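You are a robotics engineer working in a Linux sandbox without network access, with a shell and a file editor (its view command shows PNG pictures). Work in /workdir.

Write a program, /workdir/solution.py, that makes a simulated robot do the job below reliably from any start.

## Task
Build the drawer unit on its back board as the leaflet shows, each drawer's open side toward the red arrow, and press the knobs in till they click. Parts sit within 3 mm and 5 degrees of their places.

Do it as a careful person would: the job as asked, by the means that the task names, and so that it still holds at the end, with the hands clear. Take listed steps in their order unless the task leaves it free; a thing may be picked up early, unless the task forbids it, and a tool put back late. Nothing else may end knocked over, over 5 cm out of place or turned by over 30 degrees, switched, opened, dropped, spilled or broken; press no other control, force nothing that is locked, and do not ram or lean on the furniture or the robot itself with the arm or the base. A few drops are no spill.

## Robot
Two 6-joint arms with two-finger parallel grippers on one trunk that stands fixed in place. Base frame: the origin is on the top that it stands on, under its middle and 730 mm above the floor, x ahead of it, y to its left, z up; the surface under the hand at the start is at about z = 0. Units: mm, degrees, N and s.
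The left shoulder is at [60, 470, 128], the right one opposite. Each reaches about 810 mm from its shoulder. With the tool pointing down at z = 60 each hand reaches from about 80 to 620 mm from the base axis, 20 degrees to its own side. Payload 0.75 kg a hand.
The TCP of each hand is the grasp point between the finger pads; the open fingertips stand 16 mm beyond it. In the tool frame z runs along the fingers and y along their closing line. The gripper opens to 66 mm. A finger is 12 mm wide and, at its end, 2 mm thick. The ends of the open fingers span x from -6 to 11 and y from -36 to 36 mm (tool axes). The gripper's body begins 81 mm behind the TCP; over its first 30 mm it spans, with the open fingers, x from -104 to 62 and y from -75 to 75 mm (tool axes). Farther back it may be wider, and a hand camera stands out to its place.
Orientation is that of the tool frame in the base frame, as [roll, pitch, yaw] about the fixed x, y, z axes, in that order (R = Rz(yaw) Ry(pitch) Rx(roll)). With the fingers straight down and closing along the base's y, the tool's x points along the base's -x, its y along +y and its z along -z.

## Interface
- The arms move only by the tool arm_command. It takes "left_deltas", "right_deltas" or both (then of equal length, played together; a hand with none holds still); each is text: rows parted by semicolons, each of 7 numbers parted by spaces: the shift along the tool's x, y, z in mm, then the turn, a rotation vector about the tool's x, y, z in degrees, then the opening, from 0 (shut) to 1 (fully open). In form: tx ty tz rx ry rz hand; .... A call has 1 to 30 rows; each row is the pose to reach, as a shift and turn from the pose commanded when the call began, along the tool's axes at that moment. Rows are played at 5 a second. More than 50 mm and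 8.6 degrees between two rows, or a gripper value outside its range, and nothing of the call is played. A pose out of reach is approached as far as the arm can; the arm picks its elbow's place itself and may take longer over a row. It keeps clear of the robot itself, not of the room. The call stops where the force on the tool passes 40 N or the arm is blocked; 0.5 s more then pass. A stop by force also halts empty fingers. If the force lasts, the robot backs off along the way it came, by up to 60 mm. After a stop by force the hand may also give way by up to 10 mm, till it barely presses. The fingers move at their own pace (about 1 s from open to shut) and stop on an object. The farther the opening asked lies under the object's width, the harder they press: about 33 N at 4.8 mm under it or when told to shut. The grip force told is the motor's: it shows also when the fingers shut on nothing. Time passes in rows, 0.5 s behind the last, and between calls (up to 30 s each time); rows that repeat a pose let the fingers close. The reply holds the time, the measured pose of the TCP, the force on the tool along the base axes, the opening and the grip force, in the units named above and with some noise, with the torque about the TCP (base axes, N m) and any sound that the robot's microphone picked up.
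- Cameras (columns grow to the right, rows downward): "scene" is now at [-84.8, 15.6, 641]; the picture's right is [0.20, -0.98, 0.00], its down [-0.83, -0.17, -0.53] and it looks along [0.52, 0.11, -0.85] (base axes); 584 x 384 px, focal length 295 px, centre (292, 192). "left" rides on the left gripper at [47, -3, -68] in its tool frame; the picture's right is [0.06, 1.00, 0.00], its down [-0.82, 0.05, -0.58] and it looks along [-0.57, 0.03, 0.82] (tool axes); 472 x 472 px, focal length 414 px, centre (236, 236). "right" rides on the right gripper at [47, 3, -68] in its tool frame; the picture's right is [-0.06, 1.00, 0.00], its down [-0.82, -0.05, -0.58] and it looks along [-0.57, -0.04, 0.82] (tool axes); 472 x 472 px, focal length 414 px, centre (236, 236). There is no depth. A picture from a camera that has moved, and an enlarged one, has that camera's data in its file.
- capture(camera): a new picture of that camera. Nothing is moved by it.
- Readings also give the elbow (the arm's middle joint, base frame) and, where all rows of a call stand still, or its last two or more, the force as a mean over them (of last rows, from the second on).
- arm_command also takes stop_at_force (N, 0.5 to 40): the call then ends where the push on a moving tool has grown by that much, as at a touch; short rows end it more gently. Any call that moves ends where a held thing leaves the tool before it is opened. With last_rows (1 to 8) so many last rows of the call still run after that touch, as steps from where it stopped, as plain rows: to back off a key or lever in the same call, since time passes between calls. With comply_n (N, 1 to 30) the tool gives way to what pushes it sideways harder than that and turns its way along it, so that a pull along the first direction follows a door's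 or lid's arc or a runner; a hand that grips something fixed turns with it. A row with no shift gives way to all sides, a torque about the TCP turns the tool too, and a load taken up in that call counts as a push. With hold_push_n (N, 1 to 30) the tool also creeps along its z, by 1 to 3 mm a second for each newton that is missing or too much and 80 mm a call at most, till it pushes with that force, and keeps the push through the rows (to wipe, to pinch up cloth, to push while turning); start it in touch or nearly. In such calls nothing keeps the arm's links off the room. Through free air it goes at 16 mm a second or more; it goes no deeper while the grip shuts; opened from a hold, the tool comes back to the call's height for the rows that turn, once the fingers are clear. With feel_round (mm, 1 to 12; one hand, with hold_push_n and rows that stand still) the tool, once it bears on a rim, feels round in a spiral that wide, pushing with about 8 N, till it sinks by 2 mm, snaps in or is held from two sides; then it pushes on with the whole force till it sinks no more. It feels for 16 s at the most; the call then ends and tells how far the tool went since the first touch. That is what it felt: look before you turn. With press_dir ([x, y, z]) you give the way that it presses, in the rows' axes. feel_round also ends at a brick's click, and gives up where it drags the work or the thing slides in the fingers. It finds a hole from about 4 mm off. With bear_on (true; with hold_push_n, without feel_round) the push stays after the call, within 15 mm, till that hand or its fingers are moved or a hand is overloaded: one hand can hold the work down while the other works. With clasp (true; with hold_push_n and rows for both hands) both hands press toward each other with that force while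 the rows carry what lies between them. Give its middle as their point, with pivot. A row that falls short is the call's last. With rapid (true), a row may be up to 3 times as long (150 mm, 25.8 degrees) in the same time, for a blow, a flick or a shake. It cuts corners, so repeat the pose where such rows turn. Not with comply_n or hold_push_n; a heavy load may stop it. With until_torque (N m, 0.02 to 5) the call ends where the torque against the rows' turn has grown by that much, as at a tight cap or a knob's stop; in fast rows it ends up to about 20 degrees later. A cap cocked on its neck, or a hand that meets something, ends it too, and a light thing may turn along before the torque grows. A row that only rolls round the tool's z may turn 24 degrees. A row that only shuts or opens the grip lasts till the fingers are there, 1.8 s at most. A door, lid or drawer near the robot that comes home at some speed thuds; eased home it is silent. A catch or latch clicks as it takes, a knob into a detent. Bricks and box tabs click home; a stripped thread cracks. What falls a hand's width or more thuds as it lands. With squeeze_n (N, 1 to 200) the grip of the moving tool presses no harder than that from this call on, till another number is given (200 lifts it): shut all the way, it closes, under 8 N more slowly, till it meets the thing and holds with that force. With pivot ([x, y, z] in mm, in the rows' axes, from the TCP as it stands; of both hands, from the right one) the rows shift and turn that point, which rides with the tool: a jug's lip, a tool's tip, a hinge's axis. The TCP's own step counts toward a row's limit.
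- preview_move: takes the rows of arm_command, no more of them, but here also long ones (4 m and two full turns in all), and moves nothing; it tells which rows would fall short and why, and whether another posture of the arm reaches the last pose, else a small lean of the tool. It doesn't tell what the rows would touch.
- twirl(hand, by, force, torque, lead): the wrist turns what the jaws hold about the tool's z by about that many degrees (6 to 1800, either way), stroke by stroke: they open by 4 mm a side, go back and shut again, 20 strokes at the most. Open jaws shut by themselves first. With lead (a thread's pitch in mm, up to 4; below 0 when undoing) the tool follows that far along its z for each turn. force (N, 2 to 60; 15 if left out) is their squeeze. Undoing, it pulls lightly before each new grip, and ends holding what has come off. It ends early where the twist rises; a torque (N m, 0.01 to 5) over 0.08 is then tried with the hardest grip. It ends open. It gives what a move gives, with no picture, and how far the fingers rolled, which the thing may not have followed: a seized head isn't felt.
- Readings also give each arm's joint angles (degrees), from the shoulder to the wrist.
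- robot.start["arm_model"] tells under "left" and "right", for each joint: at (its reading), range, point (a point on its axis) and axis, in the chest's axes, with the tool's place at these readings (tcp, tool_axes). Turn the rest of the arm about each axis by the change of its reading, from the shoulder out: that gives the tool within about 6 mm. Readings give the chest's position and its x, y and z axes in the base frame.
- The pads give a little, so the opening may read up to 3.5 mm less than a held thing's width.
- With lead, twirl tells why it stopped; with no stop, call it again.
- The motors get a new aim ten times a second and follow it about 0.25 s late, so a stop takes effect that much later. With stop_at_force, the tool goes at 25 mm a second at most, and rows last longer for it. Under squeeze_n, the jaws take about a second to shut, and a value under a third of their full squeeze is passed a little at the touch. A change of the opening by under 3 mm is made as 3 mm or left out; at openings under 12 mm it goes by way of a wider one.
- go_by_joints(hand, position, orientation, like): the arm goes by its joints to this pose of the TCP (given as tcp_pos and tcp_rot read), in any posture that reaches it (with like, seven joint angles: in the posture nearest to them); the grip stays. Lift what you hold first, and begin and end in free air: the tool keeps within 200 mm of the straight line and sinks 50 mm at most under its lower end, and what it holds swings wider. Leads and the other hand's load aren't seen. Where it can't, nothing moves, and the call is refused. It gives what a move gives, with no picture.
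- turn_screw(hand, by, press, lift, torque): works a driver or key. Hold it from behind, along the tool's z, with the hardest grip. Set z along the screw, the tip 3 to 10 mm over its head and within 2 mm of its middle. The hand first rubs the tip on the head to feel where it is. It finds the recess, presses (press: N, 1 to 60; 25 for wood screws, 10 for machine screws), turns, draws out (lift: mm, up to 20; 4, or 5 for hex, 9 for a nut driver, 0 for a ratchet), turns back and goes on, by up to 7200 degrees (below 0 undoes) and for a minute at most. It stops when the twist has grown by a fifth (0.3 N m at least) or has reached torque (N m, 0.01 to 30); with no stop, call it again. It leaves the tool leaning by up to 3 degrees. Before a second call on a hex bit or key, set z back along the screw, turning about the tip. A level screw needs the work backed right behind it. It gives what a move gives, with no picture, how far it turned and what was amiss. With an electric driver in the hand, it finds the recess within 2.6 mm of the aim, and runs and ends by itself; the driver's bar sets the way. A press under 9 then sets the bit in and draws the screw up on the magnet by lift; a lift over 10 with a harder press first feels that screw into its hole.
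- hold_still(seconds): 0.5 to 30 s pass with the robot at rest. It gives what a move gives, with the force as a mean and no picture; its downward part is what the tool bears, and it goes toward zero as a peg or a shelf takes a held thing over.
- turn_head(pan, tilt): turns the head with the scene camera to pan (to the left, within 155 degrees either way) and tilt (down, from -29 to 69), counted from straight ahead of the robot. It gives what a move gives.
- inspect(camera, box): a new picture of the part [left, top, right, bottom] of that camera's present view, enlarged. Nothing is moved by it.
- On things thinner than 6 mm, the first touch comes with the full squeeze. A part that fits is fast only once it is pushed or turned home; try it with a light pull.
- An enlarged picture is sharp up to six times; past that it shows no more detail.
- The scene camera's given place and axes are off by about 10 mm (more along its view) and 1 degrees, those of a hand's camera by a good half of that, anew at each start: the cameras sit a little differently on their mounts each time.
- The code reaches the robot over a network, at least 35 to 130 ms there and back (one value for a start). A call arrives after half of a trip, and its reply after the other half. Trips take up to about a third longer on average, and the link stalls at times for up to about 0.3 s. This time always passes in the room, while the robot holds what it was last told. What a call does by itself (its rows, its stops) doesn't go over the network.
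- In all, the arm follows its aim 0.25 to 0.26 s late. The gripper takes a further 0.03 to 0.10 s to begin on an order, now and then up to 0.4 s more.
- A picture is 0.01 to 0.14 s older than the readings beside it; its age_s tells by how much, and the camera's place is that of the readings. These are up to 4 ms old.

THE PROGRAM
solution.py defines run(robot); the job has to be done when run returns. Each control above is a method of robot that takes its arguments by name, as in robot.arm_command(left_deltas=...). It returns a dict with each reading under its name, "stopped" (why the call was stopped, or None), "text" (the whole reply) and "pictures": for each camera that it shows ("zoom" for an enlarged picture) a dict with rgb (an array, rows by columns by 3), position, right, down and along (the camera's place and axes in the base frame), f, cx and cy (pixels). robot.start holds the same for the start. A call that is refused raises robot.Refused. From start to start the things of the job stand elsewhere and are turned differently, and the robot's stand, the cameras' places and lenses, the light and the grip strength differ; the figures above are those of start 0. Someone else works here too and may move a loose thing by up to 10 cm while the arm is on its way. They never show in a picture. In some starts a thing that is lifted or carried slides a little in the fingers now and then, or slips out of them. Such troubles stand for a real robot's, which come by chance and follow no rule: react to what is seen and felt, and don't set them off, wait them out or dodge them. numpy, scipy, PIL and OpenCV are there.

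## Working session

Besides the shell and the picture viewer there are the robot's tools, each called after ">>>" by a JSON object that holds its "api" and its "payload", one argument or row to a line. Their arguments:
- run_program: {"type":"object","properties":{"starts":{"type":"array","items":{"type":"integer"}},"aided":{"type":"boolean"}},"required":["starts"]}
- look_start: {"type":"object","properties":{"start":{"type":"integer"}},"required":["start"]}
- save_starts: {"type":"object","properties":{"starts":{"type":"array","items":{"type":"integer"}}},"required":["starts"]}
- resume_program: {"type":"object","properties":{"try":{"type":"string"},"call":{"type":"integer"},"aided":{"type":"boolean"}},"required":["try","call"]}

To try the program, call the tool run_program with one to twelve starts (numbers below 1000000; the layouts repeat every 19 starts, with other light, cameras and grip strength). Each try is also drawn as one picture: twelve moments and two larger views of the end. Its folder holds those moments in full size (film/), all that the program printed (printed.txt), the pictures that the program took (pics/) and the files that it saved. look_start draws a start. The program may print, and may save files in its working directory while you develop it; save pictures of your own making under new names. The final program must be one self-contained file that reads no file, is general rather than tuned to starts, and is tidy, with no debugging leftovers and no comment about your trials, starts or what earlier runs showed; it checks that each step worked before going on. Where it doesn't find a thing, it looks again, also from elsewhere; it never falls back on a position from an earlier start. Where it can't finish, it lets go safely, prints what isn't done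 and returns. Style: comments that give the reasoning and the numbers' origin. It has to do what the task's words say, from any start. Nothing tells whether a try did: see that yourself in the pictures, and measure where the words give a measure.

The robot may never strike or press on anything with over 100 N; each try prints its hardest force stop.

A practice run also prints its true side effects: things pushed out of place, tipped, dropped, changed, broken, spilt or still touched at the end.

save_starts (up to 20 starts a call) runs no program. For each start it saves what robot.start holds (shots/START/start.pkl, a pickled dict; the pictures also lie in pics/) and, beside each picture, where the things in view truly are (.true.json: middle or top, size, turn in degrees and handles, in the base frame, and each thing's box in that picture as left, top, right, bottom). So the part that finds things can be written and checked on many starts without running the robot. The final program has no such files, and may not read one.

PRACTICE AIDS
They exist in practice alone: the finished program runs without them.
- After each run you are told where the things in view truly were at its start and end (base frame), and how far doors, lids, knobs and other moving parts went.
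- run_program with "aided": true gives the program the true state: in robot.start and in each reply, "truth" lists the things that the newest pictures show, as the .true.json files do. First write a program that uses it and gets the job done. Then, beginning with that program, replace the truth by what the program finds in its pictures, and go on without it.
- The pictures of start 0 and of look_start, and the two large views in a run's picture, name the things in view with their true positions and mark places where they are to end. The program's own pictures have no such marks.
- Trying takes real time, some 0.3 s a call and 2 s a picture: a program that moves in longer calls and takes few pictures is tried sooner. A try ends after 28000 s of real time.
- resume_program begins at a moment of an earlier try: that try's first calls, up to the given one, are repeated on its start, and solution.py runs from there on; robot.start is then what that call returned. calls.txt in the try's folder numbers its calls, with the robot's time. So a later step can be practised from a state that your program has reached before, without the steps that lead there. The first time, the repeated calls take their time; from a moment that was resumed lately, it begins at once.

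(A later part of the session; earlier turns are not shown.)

```bash
cd /workdir; cat src/c_vision.py src/d_arm.py
```

```text
# ---------------------------------------------------------------- fitting shapes to pictures
class View:
    """A picture and the pose of its camera (x to the right, y down, z along the view)."""

    def __init__(self, picture, T=None):
        self.rgb = np.ascontiguousarray(picture["rgb"][..., :3]).astype(np.float32)
        self.size = np.array(self.rgb.shape[1::-1])
        self.f, self.centre = picture["f"], np.array([picture["cx"], picture["cy"]])
        u, _, vt = np.linalg.svd(np.c_[picture["right"], picture["down"], picture["along"]])
        self.given = pose(picture["position"], u @ vt)
        self.T = self.given if T is None else T
        self.maps, self.heed = {}, 1.0      # heed: the pixels in which a search may use edges

    def pixels(self, local):
        return local[..., :2] / np.maximum(local[..., 2:], 1.0) * self.f + self.centre

    def project(self, points):
        return self.pixels(apply(inv(self.T), points))

    def on_level(self, pixel, z):
        """The point at height z that a pixel shows."""
        ray = self.T[:3, :3] @ np.r_[(np.asarray(pixel) - self.centre) / self.f, 1]
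        return self.T[:3, 3] + ray * (z - self.T[2, 3]) / ray[2]

    def shows(self, pixels, margin=0.0):
        return ((pixels > margin) & (pixels < self.size - margin)).all(-1)

    def colours(self, pixels):
        at = (np.atleast_2d(pixels).reshape(-1, np.shape(pixels)[-2] if np.ndim(pixels) > 1 else 1, 2) - 0.5)
        at = at.astype(np.float32)
        found = cv2.remap(self.rgb, at[..., 0], at[..., 1], cv2.INTER_CUBIC, borderMode=cv2.BORDER_REPLICATE)
        return found.reshape(np.shape(pixels)[:-1] + (3,))

    def edge_maps(self, blur):
        """For 12 directions: near 1 on an edge across that direction, falling off within `blur` pixels."""
        if blur not in self.maps:
            smooth = cv2.GaussianBlur(self.rgb, (0, 0), 0.8)
            gx, gy = (cv2.Sobel(smooth, cv2.CV_32F, i, 1 - i) / 8 for i in (1, 0))
            xx, xy, yy = (gx * gx).sum(2), (gx * gy).sum(2), (gy * gy).sum(2)
            strength, angle = np.sqrt(xx + yy), 0.5 * np.arctan2(2 * xy, xx - yy)
            strength = np.clip((strength - 3) / 12, 0, 1) * self.heed       # grain stays under 3 levels a pixel
            maps = [strength * np.cos(angle - k * np.pi / 12) ** 16 for k in range(12)]
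            self.maps[blur] = np.array([cv2.GaussianBlur(m.astype(np.float32), (0, 0), blur) for m in maps])
        return self.maps[blur]


def shrunk(picture, f):
    """The picture, scaled down if its focal length is over f."""
    scale = min(1.0, f / picture["f"])
    rgb = cv2.resize(np.ascontiguousarray(picture["rgb"]), None, fx=scale, fy=scale, interpolation=cv2.INTER_AREA)
    return dict(picture, rgb=rgb, **{key: picture[key] * scale for key in ("f", "cx", "cy")})


def hidden(points, eye, things):
    """Which of the points lie behind a box of the things, as seen from the eye."""
    behind = np.zeros(len(points), bool)
    for thing in things:
        local = inv(thing.T)
        start = apply(local, points)
        step = apply(local, eye) - start
        step[abs(step) < 1e-9] = 1e-9
        boxes = np.reshape(thing.shape.boxes, (-1, 2, 1, 3))
        a, b = (boxes[:, 0] - start) / step, (boxes[:, 1] - start) / step
        behind |= (np.maximum(np.minimum(a, b).max(2), 0) < np.minimum(np.maximum(a, b).min(2), 1)).any(0)
    return behind


def visible_edges(view, camera, shape, T, others=(), spacing=3.0):
    """Points and directions (in the shape's frame) of the edges that the camera sees of a shape at T."""
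    relative = inv(camera) @ T
    eye = inv(relative)[:3, 3]
    point, along, first, second, rounding = np.split(shape.samples, [3, 6, 9, 12], axis=1)
    sight = unit(eye - point)
    facing = np.c_[(first * sight).sum(1), (second * sight).sum(1)]
    # A rounded edge shows where the line of sight grazes it, or, between two faces in view, at its middle.
    between = unit(first + second)
    grazing = unit(np.cross(along, sight))
    grazing *= np.sign((grazing * between).sum(1, keepdims=True))
    outline = facing.min(1, keepdims=True) < 0
    seen = point + np.maximum(rounding, 0) * (np.where(outline, grazing, between) - first - second)
    local = apply(relative, seen)
    keep = np.where(rounding < 0, outline & (facing.max(1, keepdims=True) > 0), facing.max(1, keepdims=True) > 0.04)[:, 0]
    keep &= (local[:, 2] > 15) & view.shows(view.pixels(local), 4)
    keep &= np.linalg.norm(np.cross(along, sight), axis=1) > 0.15
    index = np.flatnonzero(keep)
    cells = np.floor(view.pixels(local[index]) / spacing).astype(int)
    index = index[np.unique(cells[:, 0] * 4096 + cells[:, 1], return_index=True)[1]]
    clear = apply(T, point[index] + 0.15 * between[index] + 0.3 * sight[index])
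    index = index[~hidden(clear, camera[:3, 3], [Thing("", shape, T), *others])]
    return seen[index], along[index]


def image_normals(view, relative, points, along):
    pixels = view.pixels(apply(relative, points))
    tangent = unit(view.pixels(apply(relative, points + 0.1 * along)) - pixels)
    return pixels, np.c_[-tangent[:, 1], tangent[:, 0]]


def find_edges(view, pixels, normals, reach):
    """How far along each normal the nearest good edge lies, and its contrast (0 where there is none)."""
    if not len(pixels):
        return np.zeros((2, 0))
    steps, reach = np.arange(-np.ceil(reach.max()) - 2.5, np.ceil(reach.max()) + 2.6, 0.5), reach[:, None]
    line = pixels[:, None] + steps[:, None] * normals[:, None]
    sideways = np.c_[normals[:, 1], -normals[:, 0]][:, None]
    profile = sum(view.colours(line + k * sideways) for k in (-1.2, 0, 1.2)) / 3
    slope = np.linalg.norm(gaussian_filter1d(profile, 1.4, axis=1, order=1), axis=2) * 2
    peak = np.zeros(slope.shape, bool)
    peak[:, 1:-1] = (slope[:, 1:-1] >= slope[:, :-2]) & (slope[:, 1:-1] > slope[:, 2:])
    merit = np.sqrt(slope) * peak * (abs(steps) <= reach) * np.exp(-0.5 * (steps / reach) ** 2)
    rows, best = np.arange(len(pixels)), np.clip(merit.argmax(1), 1, len(steps) - 2)
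    before, top, after = (slope[rows, best + k] for k in (-1, 0, 1))
    offset = steps[best] + 0.25 * (before - after) / np.minimum(before - 2 * top + after, -1e-6)
    return offset, np.where((merit[rows, best] > 0) & (top > 6), top, 0.0)


class Fit:
    """Finds the numbers x that lay shapes on the edges in pictures.

    links: (view, shape, place, others), where place(x) gives the camera's and the shape's pose.
    spread: how far each number is expected to lie from 0.
    """

    def __init__(self, links, spread, reaches=(6, 4, 2.5, 1.5), start=None):
        self.links, self.spread = links, np.array(spread, float)
        self.x = np.zeros(len(spread)) if start is None else np.array(start, float)
        for reach in reaches:
            self.match(reach)
            for _ in range(3):
                self.improve(max(0.35, reach / 4))
        self.match(reaches[-1])
        on_edge = [abs(miss) < 0.8 for miss in np.split(self.misses(self.x), np.cumsum([len(m[0]) for m in self.matches])[:-1])]
        self.hits = np.array([each.sum() for each in on_edge])
        self.share = self.hits.sum() / max(1, self.expected.sum())
        # To choose between fits: edges found count for a fit, and edges missed against it.
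        self.merit = np.concatenate([m[4][each] for m, each in zip(self.matches, on_edge)]).sum() - 0.6 * self.votes

    def match(self, reach):
        self.matches, self.expected, self.votes = [], np.zeros(len(self.links), int), 0.0
        for k, (view, shape, place, others) in enumerate(self.links):
            camera, T = place(self.x)
            points, along = visible_edges(view, camera, shape, T, others)
            pixels, normals = image_normals(view, inv(camera) @ T, points, along)
            # The shapes are true to about a third of a millimetre, which is more than a pixel close to a camera.
            coarse = np.maximum(0.35 * view.f / apply(inv(camera) @ T, points)[:, 2], 1.0)
            offset, contrast = find_edges(view, pixels, normals, np.maximum(reach, 1.5 * coarse))
            # The points of one straight edge share their error, so together they count as 12 at the most.
            lines = np.round(np.c_[9 * along, np.cross(points, along) / 3]) @ 101.0 ** np.arange(6)
            _, line, counts = np.unique(lines, return_inverse=True, return_counts=True)
            votes, good = 1 / (1 + counts[line] / 12), contrast > 0
            self.expected[k], self.votes = len(points), self.votes + votes.sum()
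            self.matches.append((points[good], (pixels + offset[:, None] * normals)[good],
                                 (normals / coarse[:, None])[good], np.minimum(contrast[good] / 25, 1.0), votes[good]))

    def misses(self, x):
        result = []
        for (view, _, place, _), (points, pixels, normals, *_) in zip(self.links, self.matches):
            camera, T = place(x)
            result.append(((view.pixels(apply(inv(camera) @ T, points)) - pixels) * normals).sum(1))
        return np.concatenate(result)

    def improve(self, tolerance):
        miss = self.misses(self.x)
        slopes = np.stack([(self.misses(self.x + 1e-3 * e) - miss) / 1e-3 for e in np.eye(len(self.x))], 1)
        # An edge of good contrast is found to about 0.8 pixels.
        weight = np.concatenate([m[3] * m[4] for m in self.matches]) / (1 + (miss / tolerance) ** 2) / 0.8 ** 2
        self.covariance = np.linalg.inv((slopes.T * weight) @ slopes + np.diag(self.spread ** -2))
        self.x = self.x - self.covariance @ ((slopes.T * weight) @ miss + self.x / self.spread ** 2)


def edge_scores(view, relatives, points, along, blur):
    """The mean edge strength under a shape's points, for each of many poses in the camera's frame."""
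    maps, relatives, scores = view.edge_maps(blur), np.asarray(relatives, np.float32), []
    ends = np.r_[np.c_[points, np.ones(len(points))], np.c_[along, np.zeros(len(points))]].T.astype(np.float32)
    for part in np.array_split(relatives, 1 + len(relatives) // 400):
        (x, dx), (y, dy), (z, dz) = (np.hsplit(part[:, k] @ ends, 2) for k in range(3))
        x, y = x / np.maximum(z, 1), y / np.maximum(z, 1)
        direction = (np.arctan2(dx - x * dz, y * dz - dy) * np.float32(12 / np.pi) + 24.5).astype(np.int32) % 12
        column, row = ((v * np.float32(view.f) + np.float32(c)).astype(np.int32) for v, c in zip((x, y), view.centre))
        inside = (column > 0) & (column < view.size[0]) & (row > 0) & (row < view.size[1])
        scores.append((maps.take((direction * view.size[1] + row) * view.size[0] + column, mode="clip") * inside).mean(1))
    return np.concatenate(scores)


def scan(view, shape, poses, offsets, step, in_all=False):
    """How well a shape falls on edges, for each of some poses with each of many offsets that lie `step` apart.

    in_all: not the mean over its edges but the sum, so that a pose that shows few of them has no advantage.
    """
    pixel = np.linalg.norm(poses[0][:3, 3] - view.T[:3, 3]) / view.f
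    blur = float(np.clip(round(0.6 * step / pixel), 1, 6))
    scores = np.zeros((len(poses), len(offsets)))
    for k, each in enumerate(poses):
        points, along = visible_edges(view, view.T, shape, each, (), 2 * blur)
        relatives = np.tile(inv(view.T) @ each, (len(offsets), 1, 1))
        relatives[:, :3, 3] += offsets @ view.T[:3, :3]
        if len(points) and len(offsets):
            scores[k] = edge_scores(view, relatives, points[::1 + len(points) // 90], along[::1 + len(points) // 90], blur)
            scores[k] *= len(points) * (blur * pixel) ** 2 if in_all else 1
    return scores


def search(view, shape, T, reach, yaws, step, count=1, apart=40.0):
    """The poses, shifted from T by up to reach along x and y and turned by the yaws, that best fall on edges."""
    offsets = np.mgrid[-reach[0]:reach[0] + 1:step, -reach[1]:reach[1] + 1:step, :1].reshape(3, -1).T
    offsets = offsets[view.shows(view.project(T[:3, 3] + offsets))]
    turned, found = [slid(T, 0, 0, yaw) for yaw in yaws], []
    scores = scan(view, shape, turned, offsets, step)
    while len(found) < count and scores.size and scores.max() > 0:
        k, best = np.unravel_index(scores.argmax(), scores.shape)
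        found.append(shift(*offsets[best]) @ turned[k])
        scores[:, np.linalg.norm(offsets - offsets[best], axis=1) < apart] = 0
    return found


def likeliest(views, thing, poses, others, count=4):
    """Those of many poses near a thing's own that best fall on edges in the views, and that differ by 5 mm or more."""
    poses, scores, found = np.asarray(poses), np.zeros(len(poses)), []
    for view in views:
        points, along = visible_edges(view, view.T, thing.shape, thing.T, others, 6)
        if len(points) > 10:
            sparse = slice(None, None, 1 + len(points) // 150)
            score = edge_scores(view, inv(view.T) @ poses, points[sparse], along[sparse], 4.0)
            scores += (score - score.mean()) / (score.std() + 1e-9)
    corners = poses[:, :3] @ np.insert(thing.shape.corners(), 3, 1, axis=1).T
    while len(found) < count and scores.max() > -np.inf:
        found.append(poses[scores.argmax()])
        scores[abs(corners - corners[scores.argmax()]).max((1, 2)) < 5] = -np.inf
    return found


def slid(T, x, y, yaw):
    """A pose moved over the table, and turned about the vertical through its own origin."""
    return pose(T[:3, 3] + [x, y, 0], (turn(z=yaw) @ T)[:3, :3])


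def settle(view, shape, T, others=(), reaches=(5, 3, 2, 1.5)):
    """Slides a shape over the table onto the edges near it; gives the share of its edges found, and its pose."""
    fit = Fit([(view, shape, lambda x: (view.T, slid(T, *x)), others)], [8, 8, 10], reaches)
    return fit.share * (fit.hits[0] >= 12), slid(T, *fit.x)


def aim_view(view, things, others, reach):
    """The camera poses, up to `reach` pixels off the view's own, from which the things' edges best fall on edges."""
    edges = [visible_edges(view, view.T, t.shape, t.T, [o for o in things + others if o is not t], 8) for t in things]
    points = np.concatenate([apply(t.T, e[0]) for t, e in zip(things, edges)])
    along = np.concatenate([e[1] @ t.T[:3, :3].T for t, e in zip(things, edges)])
    if len(points) < 20:
        return []
    step, sparse = reach / 22, slice(None, None, 1 + len(points) // 200)
    # Turning the camera stands in for shifting it sideways, too; the roll and the distance are off in proportion.
    trials = np.mgrid[-22:23, -22:23, -3:4, -1:2].reshape(4, -1).T
    relatives = np.tile(np.eye(4), (len(trials), 1, 1))
    relatives[:, :3, :3] = Rotation.from_rotvec(trials[:, :3] * [1, 1, 3.5] * step / view.f).as_matrix()
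    relatives[:, 2, 3] = trials[:, 3] * 3 * step
    relatives = relatives @ inv(view.T)
    scores, found = edge_scores(view, relatives, points[sparse], along[sparse], max(2.0, round(0.7 * step))), []
    for _ in range(3):
        found.append(inv(relatives[scores.argmax()]))
        scores[abs(trials - trials[scores.argmax()])[:, :2].max(1) < 3] = 0
    return found


def blobs(mask, least):
    """Middle, area and mask of each patch of a mask."""
    count, labels, stats, middles = cv2.connectedComponentsWithStats(mask.astype(np.uint8))
    return [(middles[i] + 0.5, stats[i, 4], labels == i) for i in range(1, count) if stats[i, 4] >= least]


# ---------------------------------------------------------------- one arm
JOINTS = [0, 1, 3, 4, 5, 6]         # of the seven readings, the third never moves
# The joints' servo, measured by comparing commands with readings: degrees of give for each N m, degrees of sag for
# each N m of the arm's own weight, and the degrees by which friction holds a joint back. The shoulder's friction
# grows with its load, and is greater on the way up.
GIVE = np.array([0.3, 0.46, 0.28, 1.1, 0.7, 4.0])
SAG = np.array([0.0, -0.175, -0.105, -0.7, -0.3, 0.0])
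FRICTION = np.array([0.16, 0.51, 0.44, 0.15, 0.23, 0.22])
LOADED_FRICTION = np.array([0.0, 0.08, 0.0, 0.0, 0.0, 0.0])
SKEW = np.array([0.0, -0.2, 0.0, 0.0, 0.0, 0.0])
FULL_OPENING = 66.0
TIP = 16.0                          # the fingertips beyond the TCP
PAD = np.array([4.5, 0.0, TIP])     # the middle of their ends
FRONT_TIP = np.array([9.0, 0.0, TIP])     # their corner on the camera's side
WRIST = (0.0, 0.0, -199.7)          # where the wrist's axes meet, by the arm's model
WAIST_LIMIT = 77.0                  # turned farther inward, preview_move says that an arm would meet the robot's body
FULL_STRETCH = 597.0                # shoulder to wrist: the links' 306 and 300 mm with the elbow still bent by 20 degrees


def finger_shape(opening):
    """The fingers' outlines as the hand's camera sees them, in the tool's frame (triangulated in its pictures)."""
    shape, to_camera = Shape(), unit([1, 0, -1])
    for s in (1, -1):
        def at(x, y, z):
            return [x, s * (y + opening / 2), z]
        shape.edge(at(10, 0, TIP), at(-1.1, -0.1, 15.8), to_camera, to_camera, spacing=0.5)
        shape.edge(at(-1.1, -0.1, 15.8), at(-17.45, 4.5, -30), to_camera, to_camera, spacing=1)
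        shape.edge(at(8.9, 1.44, TIP), at(15.76, 18.03, -20), to_camera, to_camera, spacing=0.6)
    return shape


@lru_cache(maxsize=None)
def hand_shape(opening, camera=False):
    """Boxes round the fingers, which widen toward their roots, and round the gripper's body."""
    shape = Shape()
    for s in (1, -1):
        for z in np.arange(TIP, -60, -6.0):
            back = TIP - z + 6
            shape.box([-1.5 - 0.36 * back, s * (opening / 2 + 0.09 * (back - 6)), z],
                      [10 + 0.2 * back, s * (opening / 2 + min(2 + 0.46 * back, 23)), z - 6])
    if camera:
        shape.box([25, -26, -56], [68, 26, -115])
    return shape.box([-25, -78, -62], [25, 78, -112]).box([-104, -35, -81], [25, 35, -190])


LINK = Shape().box([-34, -34, 0], [34, 34, 300])        # the upper arm and the forearm, with their motors


class Arm:
    """Knows where a hand truly is, and what to command to bring it somewhere."""

    def __init__(self, side, start):
        model, chest = start["arm_model"][side], np.array(start["chest position"])
        self.side = side
        self.zero, self.limits = np.array(model["at"])[JOINTS], np.array(model["range"])[JOINTS]
        self.limits = self.limits + [4.0, -4.0]
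        self.limits[0, 1] = WAIST_LIMIT - 0.8       # commands run ahead of the joint by up to that much
        self.points, self.axes = np.array(model["point"])[JOINTS] + chest, unit(np.array(model["axis"])[JOINTS])
        self.home = pose(model["tcp"] + chest, Rotation.from_matrix(np.array(model["tool_axes"]).T).as_matrix())
        self.offsets = np.zeros(6)          # true joint angles less their readings
        self.base = np.eye(4)               # the robot in the frame of the things, which is the scene camera's reckoning
        self.trim = np.eye(4)               # the same, as the last picture showed it for the place where it was taken
        self.aim, self.command = None, None     # the last command, as joint angles and as the pose that the robot keeps
        self.aim_opening, self.held = FULL_OPENING, None
        self.sightings, self.finger_fits, self.looked = [], [], False
        self.read(start, lost=True)
        self.given_mount = inv(self.reading) @ View(start["pictures"][side]).given
        self.mount = self.given_mount       # the camera in the tool's frame

    def chain(self, q):
        """The tool's pose, and a point and the axis of each joint."""
        R, p, points, axes = np.eye(3), np.zeros(3), [], []
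        turns = Rotation.from_rotvec(self.axes * np.radians(q - self.zero)[:, None]).as_matrix()
        for point, axis, turned in zip(self.points, self.axes, turns):
            points.append(R @ point + p)
            axes.append(R @ axis)
            R = R @ turned
            p = points[-1] - R @ point
        return pose(p, R) @ self.home, np.array(points), np.array(axes)

    def toward(self, q, goal):
        """How the tool moves with the joints (base axes), and how far it is from a goal."""
        T, points, axes = self.chain(q)
        twist = np.degrees(cv2.Rodrigues(goal[:3, :3] @ T[:3, :3].T)[0].ravel())
        return np.r_[np.radians(np.cross(axes, T[:3, 3] - points)).T, axes.T], np.r_[goal[:3, 3] - T[:3, 3], twist]

    def solve(self, goal, q, margin=0.0):
        """The joint readings near q at which the tool is truly at the goal, or None."""
        q, goal = q + self.offsets, inv(self.trim) @ goal
        for _ in range(25):
            slopes, miss = self.toward(q, goal)
            if abs(miss).max() < 0.003:
                q = q - self.offsets
                inside = (q > self.limits[:, 0] + margin).all() and (q < self.limits[:, 1] - margin).all()
                return q if inside else None
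            step = np.linalg.solve(slopes.T @ slopes + 1e-5 * np.eye(6), slopes.T @ miss)
            q = q + step * min(1.0, 25 / abs(step).max())
        return None

    def stretch(self, goal):
        return np.linalg.norm(apply(goal, WRIST) - self.shoulder)

    def waist(self, goal):
        x, y, _ = apply(inv(self.base) @ goal, WRIST) - self.points[1]
        return self.axes[0, 2] * np.degrees(np.arctan2(y, x)) - self.offsets[0]

    def in_range(self, goal):
        """Whether the wrist can be where a tool pose needs it, with a little to spare for corrections."""
        return self.stretch(goal) < FULL_STRETCH - 4 and self.waist(goal) < WAIST_LIMIT - 1.8

    def awkwardness(self, q, goal):
        """0 for an easy posture; it rises toward each limit, so that a hold that is a little off still leaves a way."""
        # The waist turned in, the wrist's roll and bend at their ends, its axes in line, the hand folded onto the shoulder.
        spare = min((WAIST_LIMIT - 1.8 - q[0]) / 4, (168 - abs(q[5])) / 24, (self.limits[4, 1] - 2 - q[4]) / 8,
                    (abs(q[4]) - 12) / 14, (150 - q[2]) / 12)
        return np.inf if spare < 0 else 14 * max(0, 1 - spare) + 0.4 * max(0, self.stretch(goal) - 540)

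    def reach(self, goal):
        """Joint readings for a tool pose, with the elbow up and the wrist bent down; None if out of reach."""
        if self.stretch(goal) > FULL_STRETCH:
            return None
        q = np.array([self.waist(goal), 10, 80, 0, 90, 0])
        q[5] = np.sign(self.axes[5] @ self.home[:3, 2]) * heading(inv(self.chain(q)[0]) @ goal)
        q = self.solve(goal, q, margin=-180)
        return None if q is None else self.solve(goal, np.r_[q[:5], wrap(q[5])])

    def moments(self, q):
        """The N m on each joint from the arm's own weight, and from a newton that hangs in the fingers."""
        T, p, axes = self.chain(q)
        middles = [p[1] + 0.7 * (p[2] - p[1]), (p[2] + p[3]) / 2, (p[3] + p[4]) / 2, p[4], apply(T, [-10, 0, -115]), apply(T, [0, 0, 30])]
        levers = np.triu((np.cross(UP, np.array(middles) - p[:, None]) * axes[:, None]).sum(2), -1) / 1000
        return levers[:, :5] @ [7.7, 3.1, 4.0, 1.1, 5.9], levers[:, 5]      # N, as usual for an arm of this size

    def aim_for(self, q, lead=0.0):
        """The command that brings the joints to q. lead: 1 or -1 for a joint on its way up or down, 0 for one at rest."""
        own, hanging = self.moments(q)
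        weight = WEIGHTS[self.held.name] if self.held else 0.0
        return q + SAG * own - GIVE * hanging * weight + SKEW + (FRICTION + LOADED_FRICTION * abs(own)) * lead

    def read(self, reply, lost=False):
        """Takes in a reply. After a stop the robot's own commanded pose is lost and has to be reckoned anew."""
        key = self.side + "_"
        self.reading = pose(reply[key + "tcp_pos"], Rotation.from_euler("xyz", reply[key + "tcp_rot"], True).as_matrix())
        self.force, self.opening = np.array(reply[key + "contact_force"]), reply[key + "grip_width"]
        # The joints are told to 0.1 degrees only; the tool's position, told to 0.1 mm, refines them.
        q = np.array(reply[key + "joint angles"])[JOINTS]
        slopes, miss = self.toward(q, self.reading)
        self.q = q + np.linalg.solve(slopes.T @ slopes + np.eye(6), slopes.T @ miss)
        # The force told is what the motors strain against, so it shows how far the command lies ahead.
        _, points, axes = self.chain(self.q)
        strain = (axes * (np.cross(points[4] - points, self.force) / 1000 + reply[key + "torque"])).sum(1)
        aim = self.q + SAG * self.moments(self.q)[0] - GIVE * strain
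        self.aim, guess = aim if lost else self.aim, self.chain(aim)[0]
        self.guesses = 1 if lost else min(self.guesses + 1, 25)         # a running mean evens out their noise
        self.command = guess if lost else self.command @ from_step(to_step(inv(self.command) @ guess) / self.guesses)

    def tool_at(self, q):
        return self.trim @ self.chain(q + self.offsets)[0]

    @property
    def tool(self):
        return self.tool_at(self.q)

    @property
    def shoulder(self):
        return apply(self.base, self.points[1])

    def body(self, q, opening, camera=True):
        """The hand, the forearm and the upper arm at some joint readings."""
        T, points, axes = self.chain(q + self.offsets)
        parts = [Thing("hand", hand_shape(round(opening), camera), self.trim @ T)]
        for start, end in ((points[4], points[2]), (points[2], points[1])):
            along = unit(end - start)
            parts.append(Thing("link", LINK, self.trim @ pose(start, np.c_[np.cross(axes[2], along), axes[2], along])))
        return parts

    @property
    def blinds(self):
        """What of the arm may be in a camera's way."""
        return self.body(self.q, self.opening, camera=False)

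    @property
    def load(self):
        """The held thing where it is now."""
        return Thing(self.held.name, self.held.shape, self.tool @ self.held.T, self.held.colour)

    def path(self, goals, q=None, pace=1.0, rows=1):
        """Joint readings, a row apart, along straight lines through the goals; None if out of reach."""
        q = self.q if q is None else q
        here, path = self.tool_at(q), []
        for goal in goals:
            shifting = goal[:3, 3] - here[:3, 3]
            turning = to_step(inv(here) @ goal)[3:]
            # Well inside the 50 mm and 8.6 degrees that a row may take, to leave room for easing in and out.
            count = max(rows, int(np.ceil(max(np.linalg.norm(shifting) / 36, np.linalg.norm(turning) / 6.2) / pace)))
            for k in range(1, count + 1):
                part = k / count - 0.2 * np.sin(2 * np.pi * k / count) / (2 * np.pi)
                last, q = q, self.solve(shift(*(part * shifting)) @ here @ turn(*(part * turning)), q)
                if q is None or abs(q - last).max() > 20:
                    return None
                path.append(q)
            here = goal
        return path

    def swing(self, goal, hump):
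        """A path by the joints to the readings `goal`; it begins and ends with the shoulder's lift by `hump` degrees."""
        def along(count):
            parts = np.arange(1, count + 1) / count
            ways, lifts = (parts - ease * np.sin(2 * np.pi * parts) / (2 * np.pi) for ease in (0.7 if hump else 0.3, 0.3))
            return [self.q + way * (goal - self.q) + hump * np.sin(np.pi * lift) * np.array([0, -1, 0, 0, 1, 0])
                    for way, lift in zip(ways, lifts)]
        trial = along(12)
        return along(max(2, int(np.ceil(13 * max(self.row_share(a, b) for a, b in zip([self.q] + trial, trial))))))

    def row_share(self, a, b):
        """The step between two joint readings, in rows of the largest size allowed."""
        step = to_step(inv(self.chain(a)[0]) @ self.chain(b)[0])
        return max(np.linalg.norm(step[:3]) / 47, np.linalg.norm(step[3:]) / 8.2)

    def pressing_path(self, steps):
        """A path through (tool pose, force, its point, rows): the soft joints are sent as far ahead as gives that force."""
        q, ahead, path = self.q, np.zeros(6), []
        for goal, force, point, rows in steps:
            part = self.path([goal], q, rows=rows)
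            if part is None:
                return None
            q = part[-1]
            _, points, axes = self.chain(q + self.offsets)
            before, ahead = ahead, GIVE * (axes * np.cross(apply(inv(self.base), point) - points, force)).sum(1) / 1000
            path += [each + before + (ahead - before) * (k + 1) / len(part) for k, each in enumerate(part)]
        return path

    def aims(self, path, settle=True):
        """Joint commands for a path: each joint is led by its friction, then left without strain so as not to creep."""
        aims, lead = [], np.zeros(6)
        for before, q in zip([self.q] + path, path):
            lead = np.clip(lead + (q - before) / 0.06, -1, 1)
            aims.append(self.aim_for(q, lead))
        return aims + [aims[-1]] * 3 + [self.aim_for(path[-1])] if settle else aims

    def spaced(self, aims):
        """The same commands, with more between those that lie too far apart for one row."""
        spaced = []
        for last, aim in zip([self.aim] + aims, aims):
            spaced += list(np.linspace(last, aim, 2 + int(self.row_share(last, aim) + (0 if spaced else 0.3)))[1:])
        return spaced

    def rows(self, aims):
        """The text of rows for joint commands; the last of them becomes the commanded pose."""
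        poses = [self.chain(aim)[0] for aim in aims]
        steps = [to_step(inv(self.command) @ T) for T in poses]
        self.aim, self.command = aims[-1], poses[-1]
        return ";".join(" ".join("%.3f" % v for v in [*step, self.aim_opening / FULL_OPENING]) for step in steps)
```

```bash
cd /workdir; cat src/e_rig.py
```

```text
# ---------------------------------------------------------------- the robot as a whole
class Trouble(Exception):
    """A step did not work."""


def clearance(points, things, enough=30.0):
    """The least distance from the points to the things' boxes; below 0 where they are inside."""
    points = np.ascontiguousarray(points.T)
    for thing in things:
        middles, halves = thing.shape.extents()
        local = thing.T[:3, :3].T @ (points - thing.T[:3, 3:])
        local = local[:, (abs(local - middles[0]) < halves[0] + enough).all(0)]
        if local.size:
            outside = abs(local - middles[1:]) - halves[1:]
            enough = min(enough, (np.sqrt((np.maximum(outside, 0) ** 2).sum(1)) + np.minimum(outside.max(1), 0)).min())
    return enough


@lru_cache(maxsize=None)
def slides(step):
    """Ways in which a thing can move between the pads: along the tool's x and z, and round its y."""
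    return np.array([shift(x * step, 0, z * step) @ turn(y=angle)
                     for x in range(-8, 9) for z in range(-6, 13) for angle in range(-27, 28, 3)])


def squared(T, grip):
    """The pose of a thing in the tool's frame, once the pads have centred and squared it; its place along them stays."""
    return from_step(to_step(T @ grip.T) * [1, 0, 1, 0, 1, 0]) @ inv(grip.T)


class Rig:
    """Both arms and the cameras, and the things on the table that they have to keep clear of."""

    def __init__(self, robot):
        self.robot = robot
        self.left, self.right = self.arms = [Arm(side, robot.start) for side in ("left", "right")]
        self.scene = View(robot.start["pictures"]["scene"])
        self.things = [Thing("pole", POLE, np.eye(4))]
        self.calibration = np.zeros(27)
        self.clicked = False
        self.taken = None           # the way by which the thing in a hand was taken

    def other(self, arm):
        return self.right if arm is self.left else self.left

    def besides(self, *things):
        return [each for each in self.things if each not in things]

    # ---- moving
    def send(self, arm, aims, **options):
        """Plays joint commands, and listens for a knob's click meanwhile."""
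        aims = arm.spaced(aims)
        for part in np.array_split(aims, (len(aims) + 29) // 30):
            try:
                reply = self.robot.arm_command(**{arm.side + "_deltas": arm.rows(part)}, **options)
            except self.robot.Refused as refusal:
                reply = dict(self.robot.hold_still(seconds=0.5), stopped=str(refusal))
            cut = reply["stopped"] or ("out of reach" in reply["text"] and "a row was out of reach")
            for each in self.arms:
                each.read(reply, lost=each is arm and bool(cut))
            self.clicked |= any(word in str(reply.get("heard")) for word in ("click", "snap"))
            if cut:
                raise Trouble("the %s arm stopped: %s" % (arm.side, cut))

    def move(self, arm, *goals, pace=1.0, settle=True):
        """Moves the tool along straight lines."""
        path = arm.path(goals, pace=pace)
        if path is None:
            raise Trouble("the %s hand can't reach a pose" % arm.side)
        self.send(arm, arm.aims(path, settle))

    def press(self, arm, steps):
        path = arm.pressing_path(steps)
        if path is None:
            raise Trouble("the %s hand can't reach a pose" % arm.side)
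        self.send(arm, arm.aims(path, settle=False))

    def room(self, arm, q, opening, held=None, more=()):
        """How far the arm at some readings, with what it holds, stays from the table and the things."""
        hand, forearm, _ = arm.body(q, opening)
        points = [apply(hand.T, hand.shape.cloud()), apply(forearm.T, LINK.cloud(18))]
        if held:
            points.append(apply(hand.T @ held.T, held.shape.cloud()))
        points = np.concatenate(points)
        return min(clearance(points, [*self.things, *more]), points[:, 2].min() + 5)        # touching the mat does no harm

    def travel(self, arm, goal, settle=True):
        """Swings the arm to a pose in free air, as high over the things between as it has to."""
        def room(q):
            return self.room(arm, q, max(arm.opening, arm.aim_opening * (not arm.held)), arm.held, other_hand)

        arm.trim, other_hand = arm.base, self.other(arm).blinds[:1]
        q = arm.reach(goal)
        if q is not None:
            ends = room(arm.q) - 2, room(q) - 2
            for margin, hump in ((m, h) for m in (25, 10) for h in (0, 3, 6, 10, 15, 22, 30)):
                path = arm.swing(q, hump)
                path = [arm.q] + [each for a, b in zip([arm.q] + path, path) for each in ((a + b) / 2, b)]
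                # The margin asked for grows by 3 mm a half row from what there is at either end.
                if all(room(each) > min(margin, ends[0] + 3 * k - 6, ends[1] + 3 * (len(path) - k) - 9)
                       for k, each in enumerate(path)):
                    self.send(arm, arm.aims(path[2::2], settle))
                    return
        raise Trouble("the %s arm has no free way" % arm.side)

    def park(self, arm):
        """Takes the arm out of the other's way and out of the scene camera's sight of the work."""
        spot = shift(*arm.shoulder + [240, 0, 132])
        if np.linalg.norm(arm.tool[:3, 3] - spot[:3, 3]) > 50:
            self.travel(arm, spot @ DOWN)

    def grip(self, arm, opening, rows=6, **options):
        arm.aim_opening = opening
        self.send(arm, [arm.aim_for(arm.q)] * rows, **options)

    # ---- looking
    def hand_view(self, arm):
        view = View(self.robot.capture(camera=arm.side)["pictures"][arm.side])
        if not arm.looked:          # the pictures of the start were taken on the move
            arm.mount = arm.given_mount = inv(arm.reading) @ view.given
            arm.looked = True
        # The picture tells the camera's pose by the readings at that moment, more finely than a move's reply.
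        slopes, miss = arm.toward(arm.q, view.given @ inv(arm.given_mount))
        arm.q = arm.q + np.linalg.solve(slopes.T @ slopes + 1e-4 * np.eye(6), slopes.T @ miss)
        view.T = arm.tool @ arm.mount
        return view

    def scene_view(self, points, margin=3):
        """An enlarged scene picture that holds the points."""
        pixels = self.scene.project(points)
        low = np.clip(pixels.min(0) - margin, 0, self.scene.size - 20)
        high = np.clip(pixels.max(0) + margin, low + 20, self.scene.size)
        reply = self.robot.inspect(camera="scene", box=[int(v) for v in (*low, *high)])
        # Enlarged more than to about 0.6 mm a pixel, faint edges are too soft to be found.
        return View(shrunk(reply["pictures"]["zoom"], 1100), self.scene.T)

    def measure(self, arm, loose=(), scene=True, trials=(), pressed=False):
        """Fits things near the hand, the held thing and the hand's own error to fresh pictures; gives if all were found.

        loose: pairs of a thing and how far it may be off, as a step in its frame; the others stand on the first.
        trials: other poses to try for the last of them. A held thing is tried as if it had slid between the pads.
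        pressed: the held thing has just been pushed down, so it won't have sunk between them.
        """
        views = [self.hand_view(arm)]
        things, slacks = [thing for thing, _ in loose], [slack for _, slack in loose]
        pad = arm.tool @ shift(*PAD - [0, 0, 6])
        if arm.held:
            arm.held.T, size = squared(arm.held.T, self.taken.grip), np.ptp(arm.held.shape.corners(), axis=0).max()
            things.append(arm.load)
            slacks.append((2, 0.5, 2, 0.7, max(1.5, 130 / size), 0.7))      # between the pads a thing slides and swivels
            trials = pad @ slides(min(2.5, size / 26)) @ inv(pad) @ arm.load.T
        if scene:
            views.append(self.scene_view(np.concatenate([t.corners for t in things]), margin=8))
        blinds = [t for t in self.besides(*things) if t.name != "leaflet"
                  and np.linalg.norm(t.T[:2, 3] - things[0].T[:2, 3]) < 250] + arm.blinds
        for wall in (t for t in things if t.name == "wall" and pressed):
            wall.lean = find_lean(views[1], wall, blinds + [t for t in things if t is not wall])
        # The calibration leaves 1 to 2 mm and a quarter degree.
        spread = np.r_[1.2, 1.2, 1.5, 0.5, 0.5, 0.5, np.ravel(slacks)]

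        def attempt(last, reaches):
            starts = [Thing(t.name, t.shape, T) for t, T in zip(things, [t.T for t in things[:-1]] + [last])]

            @lru_cache(maxsize=1)
            def poses(*x):
                steps = np.zeros(len(spread))
                steps[spread > 0] = x
                error, *steps = [from_step(step) for step in steps.reshape(-1, 6)]
                found = [t.T @ step for t, step in zip(starts, steps)]
                found[1:len(loose)] = [found[0] @ inv(starts[0].T) @ T for T in found[1:len(loose)]]
                if arm.held:
                    found[-1] = pad @ error @ steps[-1] @ inv(pad) @ last
                return [pad @ error @ inv(pad) @ views[0].T, self.scene.T] + found

            fit = Fit([(view, t.shape, lambda x, i=i, k=k: (poses(*x)[i], poses(*x)[2 + k]),
                        blinds + [o for o in starts if o is not t])
                       for k, t in enumerate(starts) for i, view in enumerate(views)], spread[spread > 0], reaches)
            hits, expected = (counts.reshape(len(things), -1).sum(1) for counts in (fit.hits, fit.expected))
            # A fit that is far from what was expected has to be clearly better.
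            moved = np.linalg.norm(apply(last, things[-1].shape.corners()) - things[-1].corners, axis=1).mean()
            surprise = ((fit.x / fit.spread) ** 2).sum() + (moved / 1.5) ** 2
            sunk = things[-1].corners[:, 2].mean() - apply(poses(*fit.x)[-1], things[-1].shape.corners())[:, 2].mean()
            merit = fit.merit - 3 * np.log1p(surprise / 4) - 3 * pressed * max(0.0, sunk - 1.5)
            note('  measure', [t.name for t in things], fit.hits, fit.expected, fit.x, round(merit))
            return merit, hits / np.maximum(expected, 20), poses(*fit.x)

        results = [attempt(things[-1].T, reaches) for reaches in ((5, 4, 2.5, 1.5), (14, 11, 8, 6, 4, 2.5, 1.5))]
        if len(trials) and (not loose or max(shares[-1] for _, shares, _ in results) < 0.85):
            results += [attempt(T, (8, 6, 4, 2.5, 1.5)) for T in likeliest(views, things[-1], trials, blinds + things[:-1])]
        _, shares, (camera, _, *found) = max(results, key=lambda result: result[0])
        if any(share < 0.55 and thing.name != "wall" for thing, share in zip(things, shares)):
            return False
        if arm.held and arm.held.shape is KNOB:         # its spin about its own axis doesn't show
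            found[-1] = found[-1] @ turn(z=-heading(inv(arm.load.T) @ found[-1]))
        arm.trim = camera @ inv(views[0].T) @ arm.trim
        for thing, T in zip(things, found):
            thing.T = T
        if arm.held:
            arm.held.T = inv(arm.tool) @ found[-1]
            note('  held', to_step(arm.held.T @ self.taken.grip.T))
        return True

    # ---- calibrating
    def looking_at(self, arm, point, turned, height):
        """The upright tool pose at a height from which the hand's camera sees a point just above the fingers."""
        x, y, _ = point - arm.shoulder
        tool = turn(z=np.degrees(np.arctan2(y, x)) + turned) @ DOWN
        camera = tool @ arm.given_mount
        sight = camera[:3, :3] @ unit([0, -0.12, 1])
        return shift(*(point + sight * (height + camera[2, 3] - point[2]) / sight[2] - camera[:3, 3])) @ tool

    def fit_fingers(self, arm, view):
        """Where the camera sits on the hand, from the fingers in its picture."""
        fingers = finger_shape(arm.opening)
        points, along = visible_edges(view, arm.given_mount, fingers, np.eye(4))
        trials = np.array([shift(x, y) for x in range(-18, 19) for y in range(-18, 19)])
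        found = []
        for ahead in range(-30, 31, 2):
            relatives = shift(z=ahead) @ trials @ inv(arm.given_mount)
            scores = edge_scores(view, relatives, points[::3], along[::3], 2.0)
            found.append((scores.max(), inv(relatives[scores.argmax()])))
        fits = [(Fit([(view, fingers, lambda x: (mount @ from_step(x), np.eye(4)), ())], [5, 5, 5, 0.8, 0.8, 0.8]), mount)
                for _, mount in sorted(found, key=lambda f: -f[0])[:5]]
        fit, mount = max(fits, key=lambda f: f[0].share)
        note('  fingers', fit.share, to_step(inv(arm.given_mount) @ mount @ from_step(fit.x)))
        if fit.share > 0.8:
            arm.finger_fits.append((mount @ from_step(fit.x), fit.covariance))

    def sight(self, arm):
        """Takes a hand picture of the things and calibrates with it; gives whether they were found."""
        view = self.hand_view(arm)
        if len(arm.finger_fits) < 2:
            self.fit_fingers(arm, view)
            self.calibrate()
            view.T = arm.tool @ arm.mount
        things = [t for t in self.things if t.name not in ("pole", "leaflet", "rack")
                  and view.shows(view.project(apply(t.T, t.shape.samples[::9, :3]))).mean() > 0.1]
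        # Uncalibrated, the camera may point 6 degrees off and stand 30 mm off, which makes 130 pixels.
        for start in aim_view(view, things, arm.blinds, 130 if len(arm.sightings) < 2 else 60) if things else ():
            camera = lru_cache(maxsize=1)(lambda *x: start @ from_step(x))
            links = [(view, t.shape, lambda x, t=t: (camera(*x), t.T), [o for o in things if o is not t] + arm.blinds)
                     for t in things]
            fit = Fit(links, [15, 15, 15, 4, 4, 4], (20, 16, 13, 10, 7, 4, 2.5, 1.5))
            note('  sight', arm.side, fit.share, fit.hits.sum(), to_step(inv(camera(*fit.x)) @ view.T))
            if fit.share > 0.65 and fit.hits.sum() > 200:
                arm.sightings.append((arm.q, camera(*fit.x), fit.covariance))
                self.calibrate()
                return True
        return False

    def calibrate(self):
        """The robot's place, the joints' offsets and the cameras' mounts that explain all sightings best."""
        slack = np.diag([0.5, 0.5, 0.5, 0.1, 0.1, 0.1]) ** 2        # what play in the joints leaves unexplained
        # By the interface: 10 mm and a degree for the scene camera, 2 to 6 degrees at a hand, half the first for a mount.
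        spread = np.r_[12, 12, 1, [2, 0.8, 1, 2, 1.5, 3, 6, 6, 10, 0.6, 0.6, 0.6] * 2]

        def whitened(seen, reckoned, covariance):
            return np.linalg.solve(np.linalg.cholesky(covariance), to_step(inv(seen) @ reckoned))

        def misses(x):
            self.calibration, parts = x, [x / spread]
            for arm, own in zip(self.arms, x[3:].reshape(2, 12)):
                arm.base = arm.trim = flat(*x[:3])
                arm.offsets, arm.mount = own[:6], arm.given_mount @ from_step(own[6:])
                parts += [whitened(mount, arm.mount, covariance + slack / 9) for mount, covariance in arm.finger_fits]
                parts += [whitened(camera, arm.tool_at(q) @ arm.mount, covariance + slack) for q, camera, covariance in arm.sightings]
            return np.concatenate(parts)

        x = least_squares(misses, self.calibration, max_nfev=6).x
        r = misses(least_squares(misses, x, loss="cauchy", f_scale=3, max_nfev=8).x)
        note('  calibration', self.calibration[:3], self.left.offsets, self.right.offsets, abs(r[27:]).max(initial=0))
        self.things[0].T = self.left.base
```

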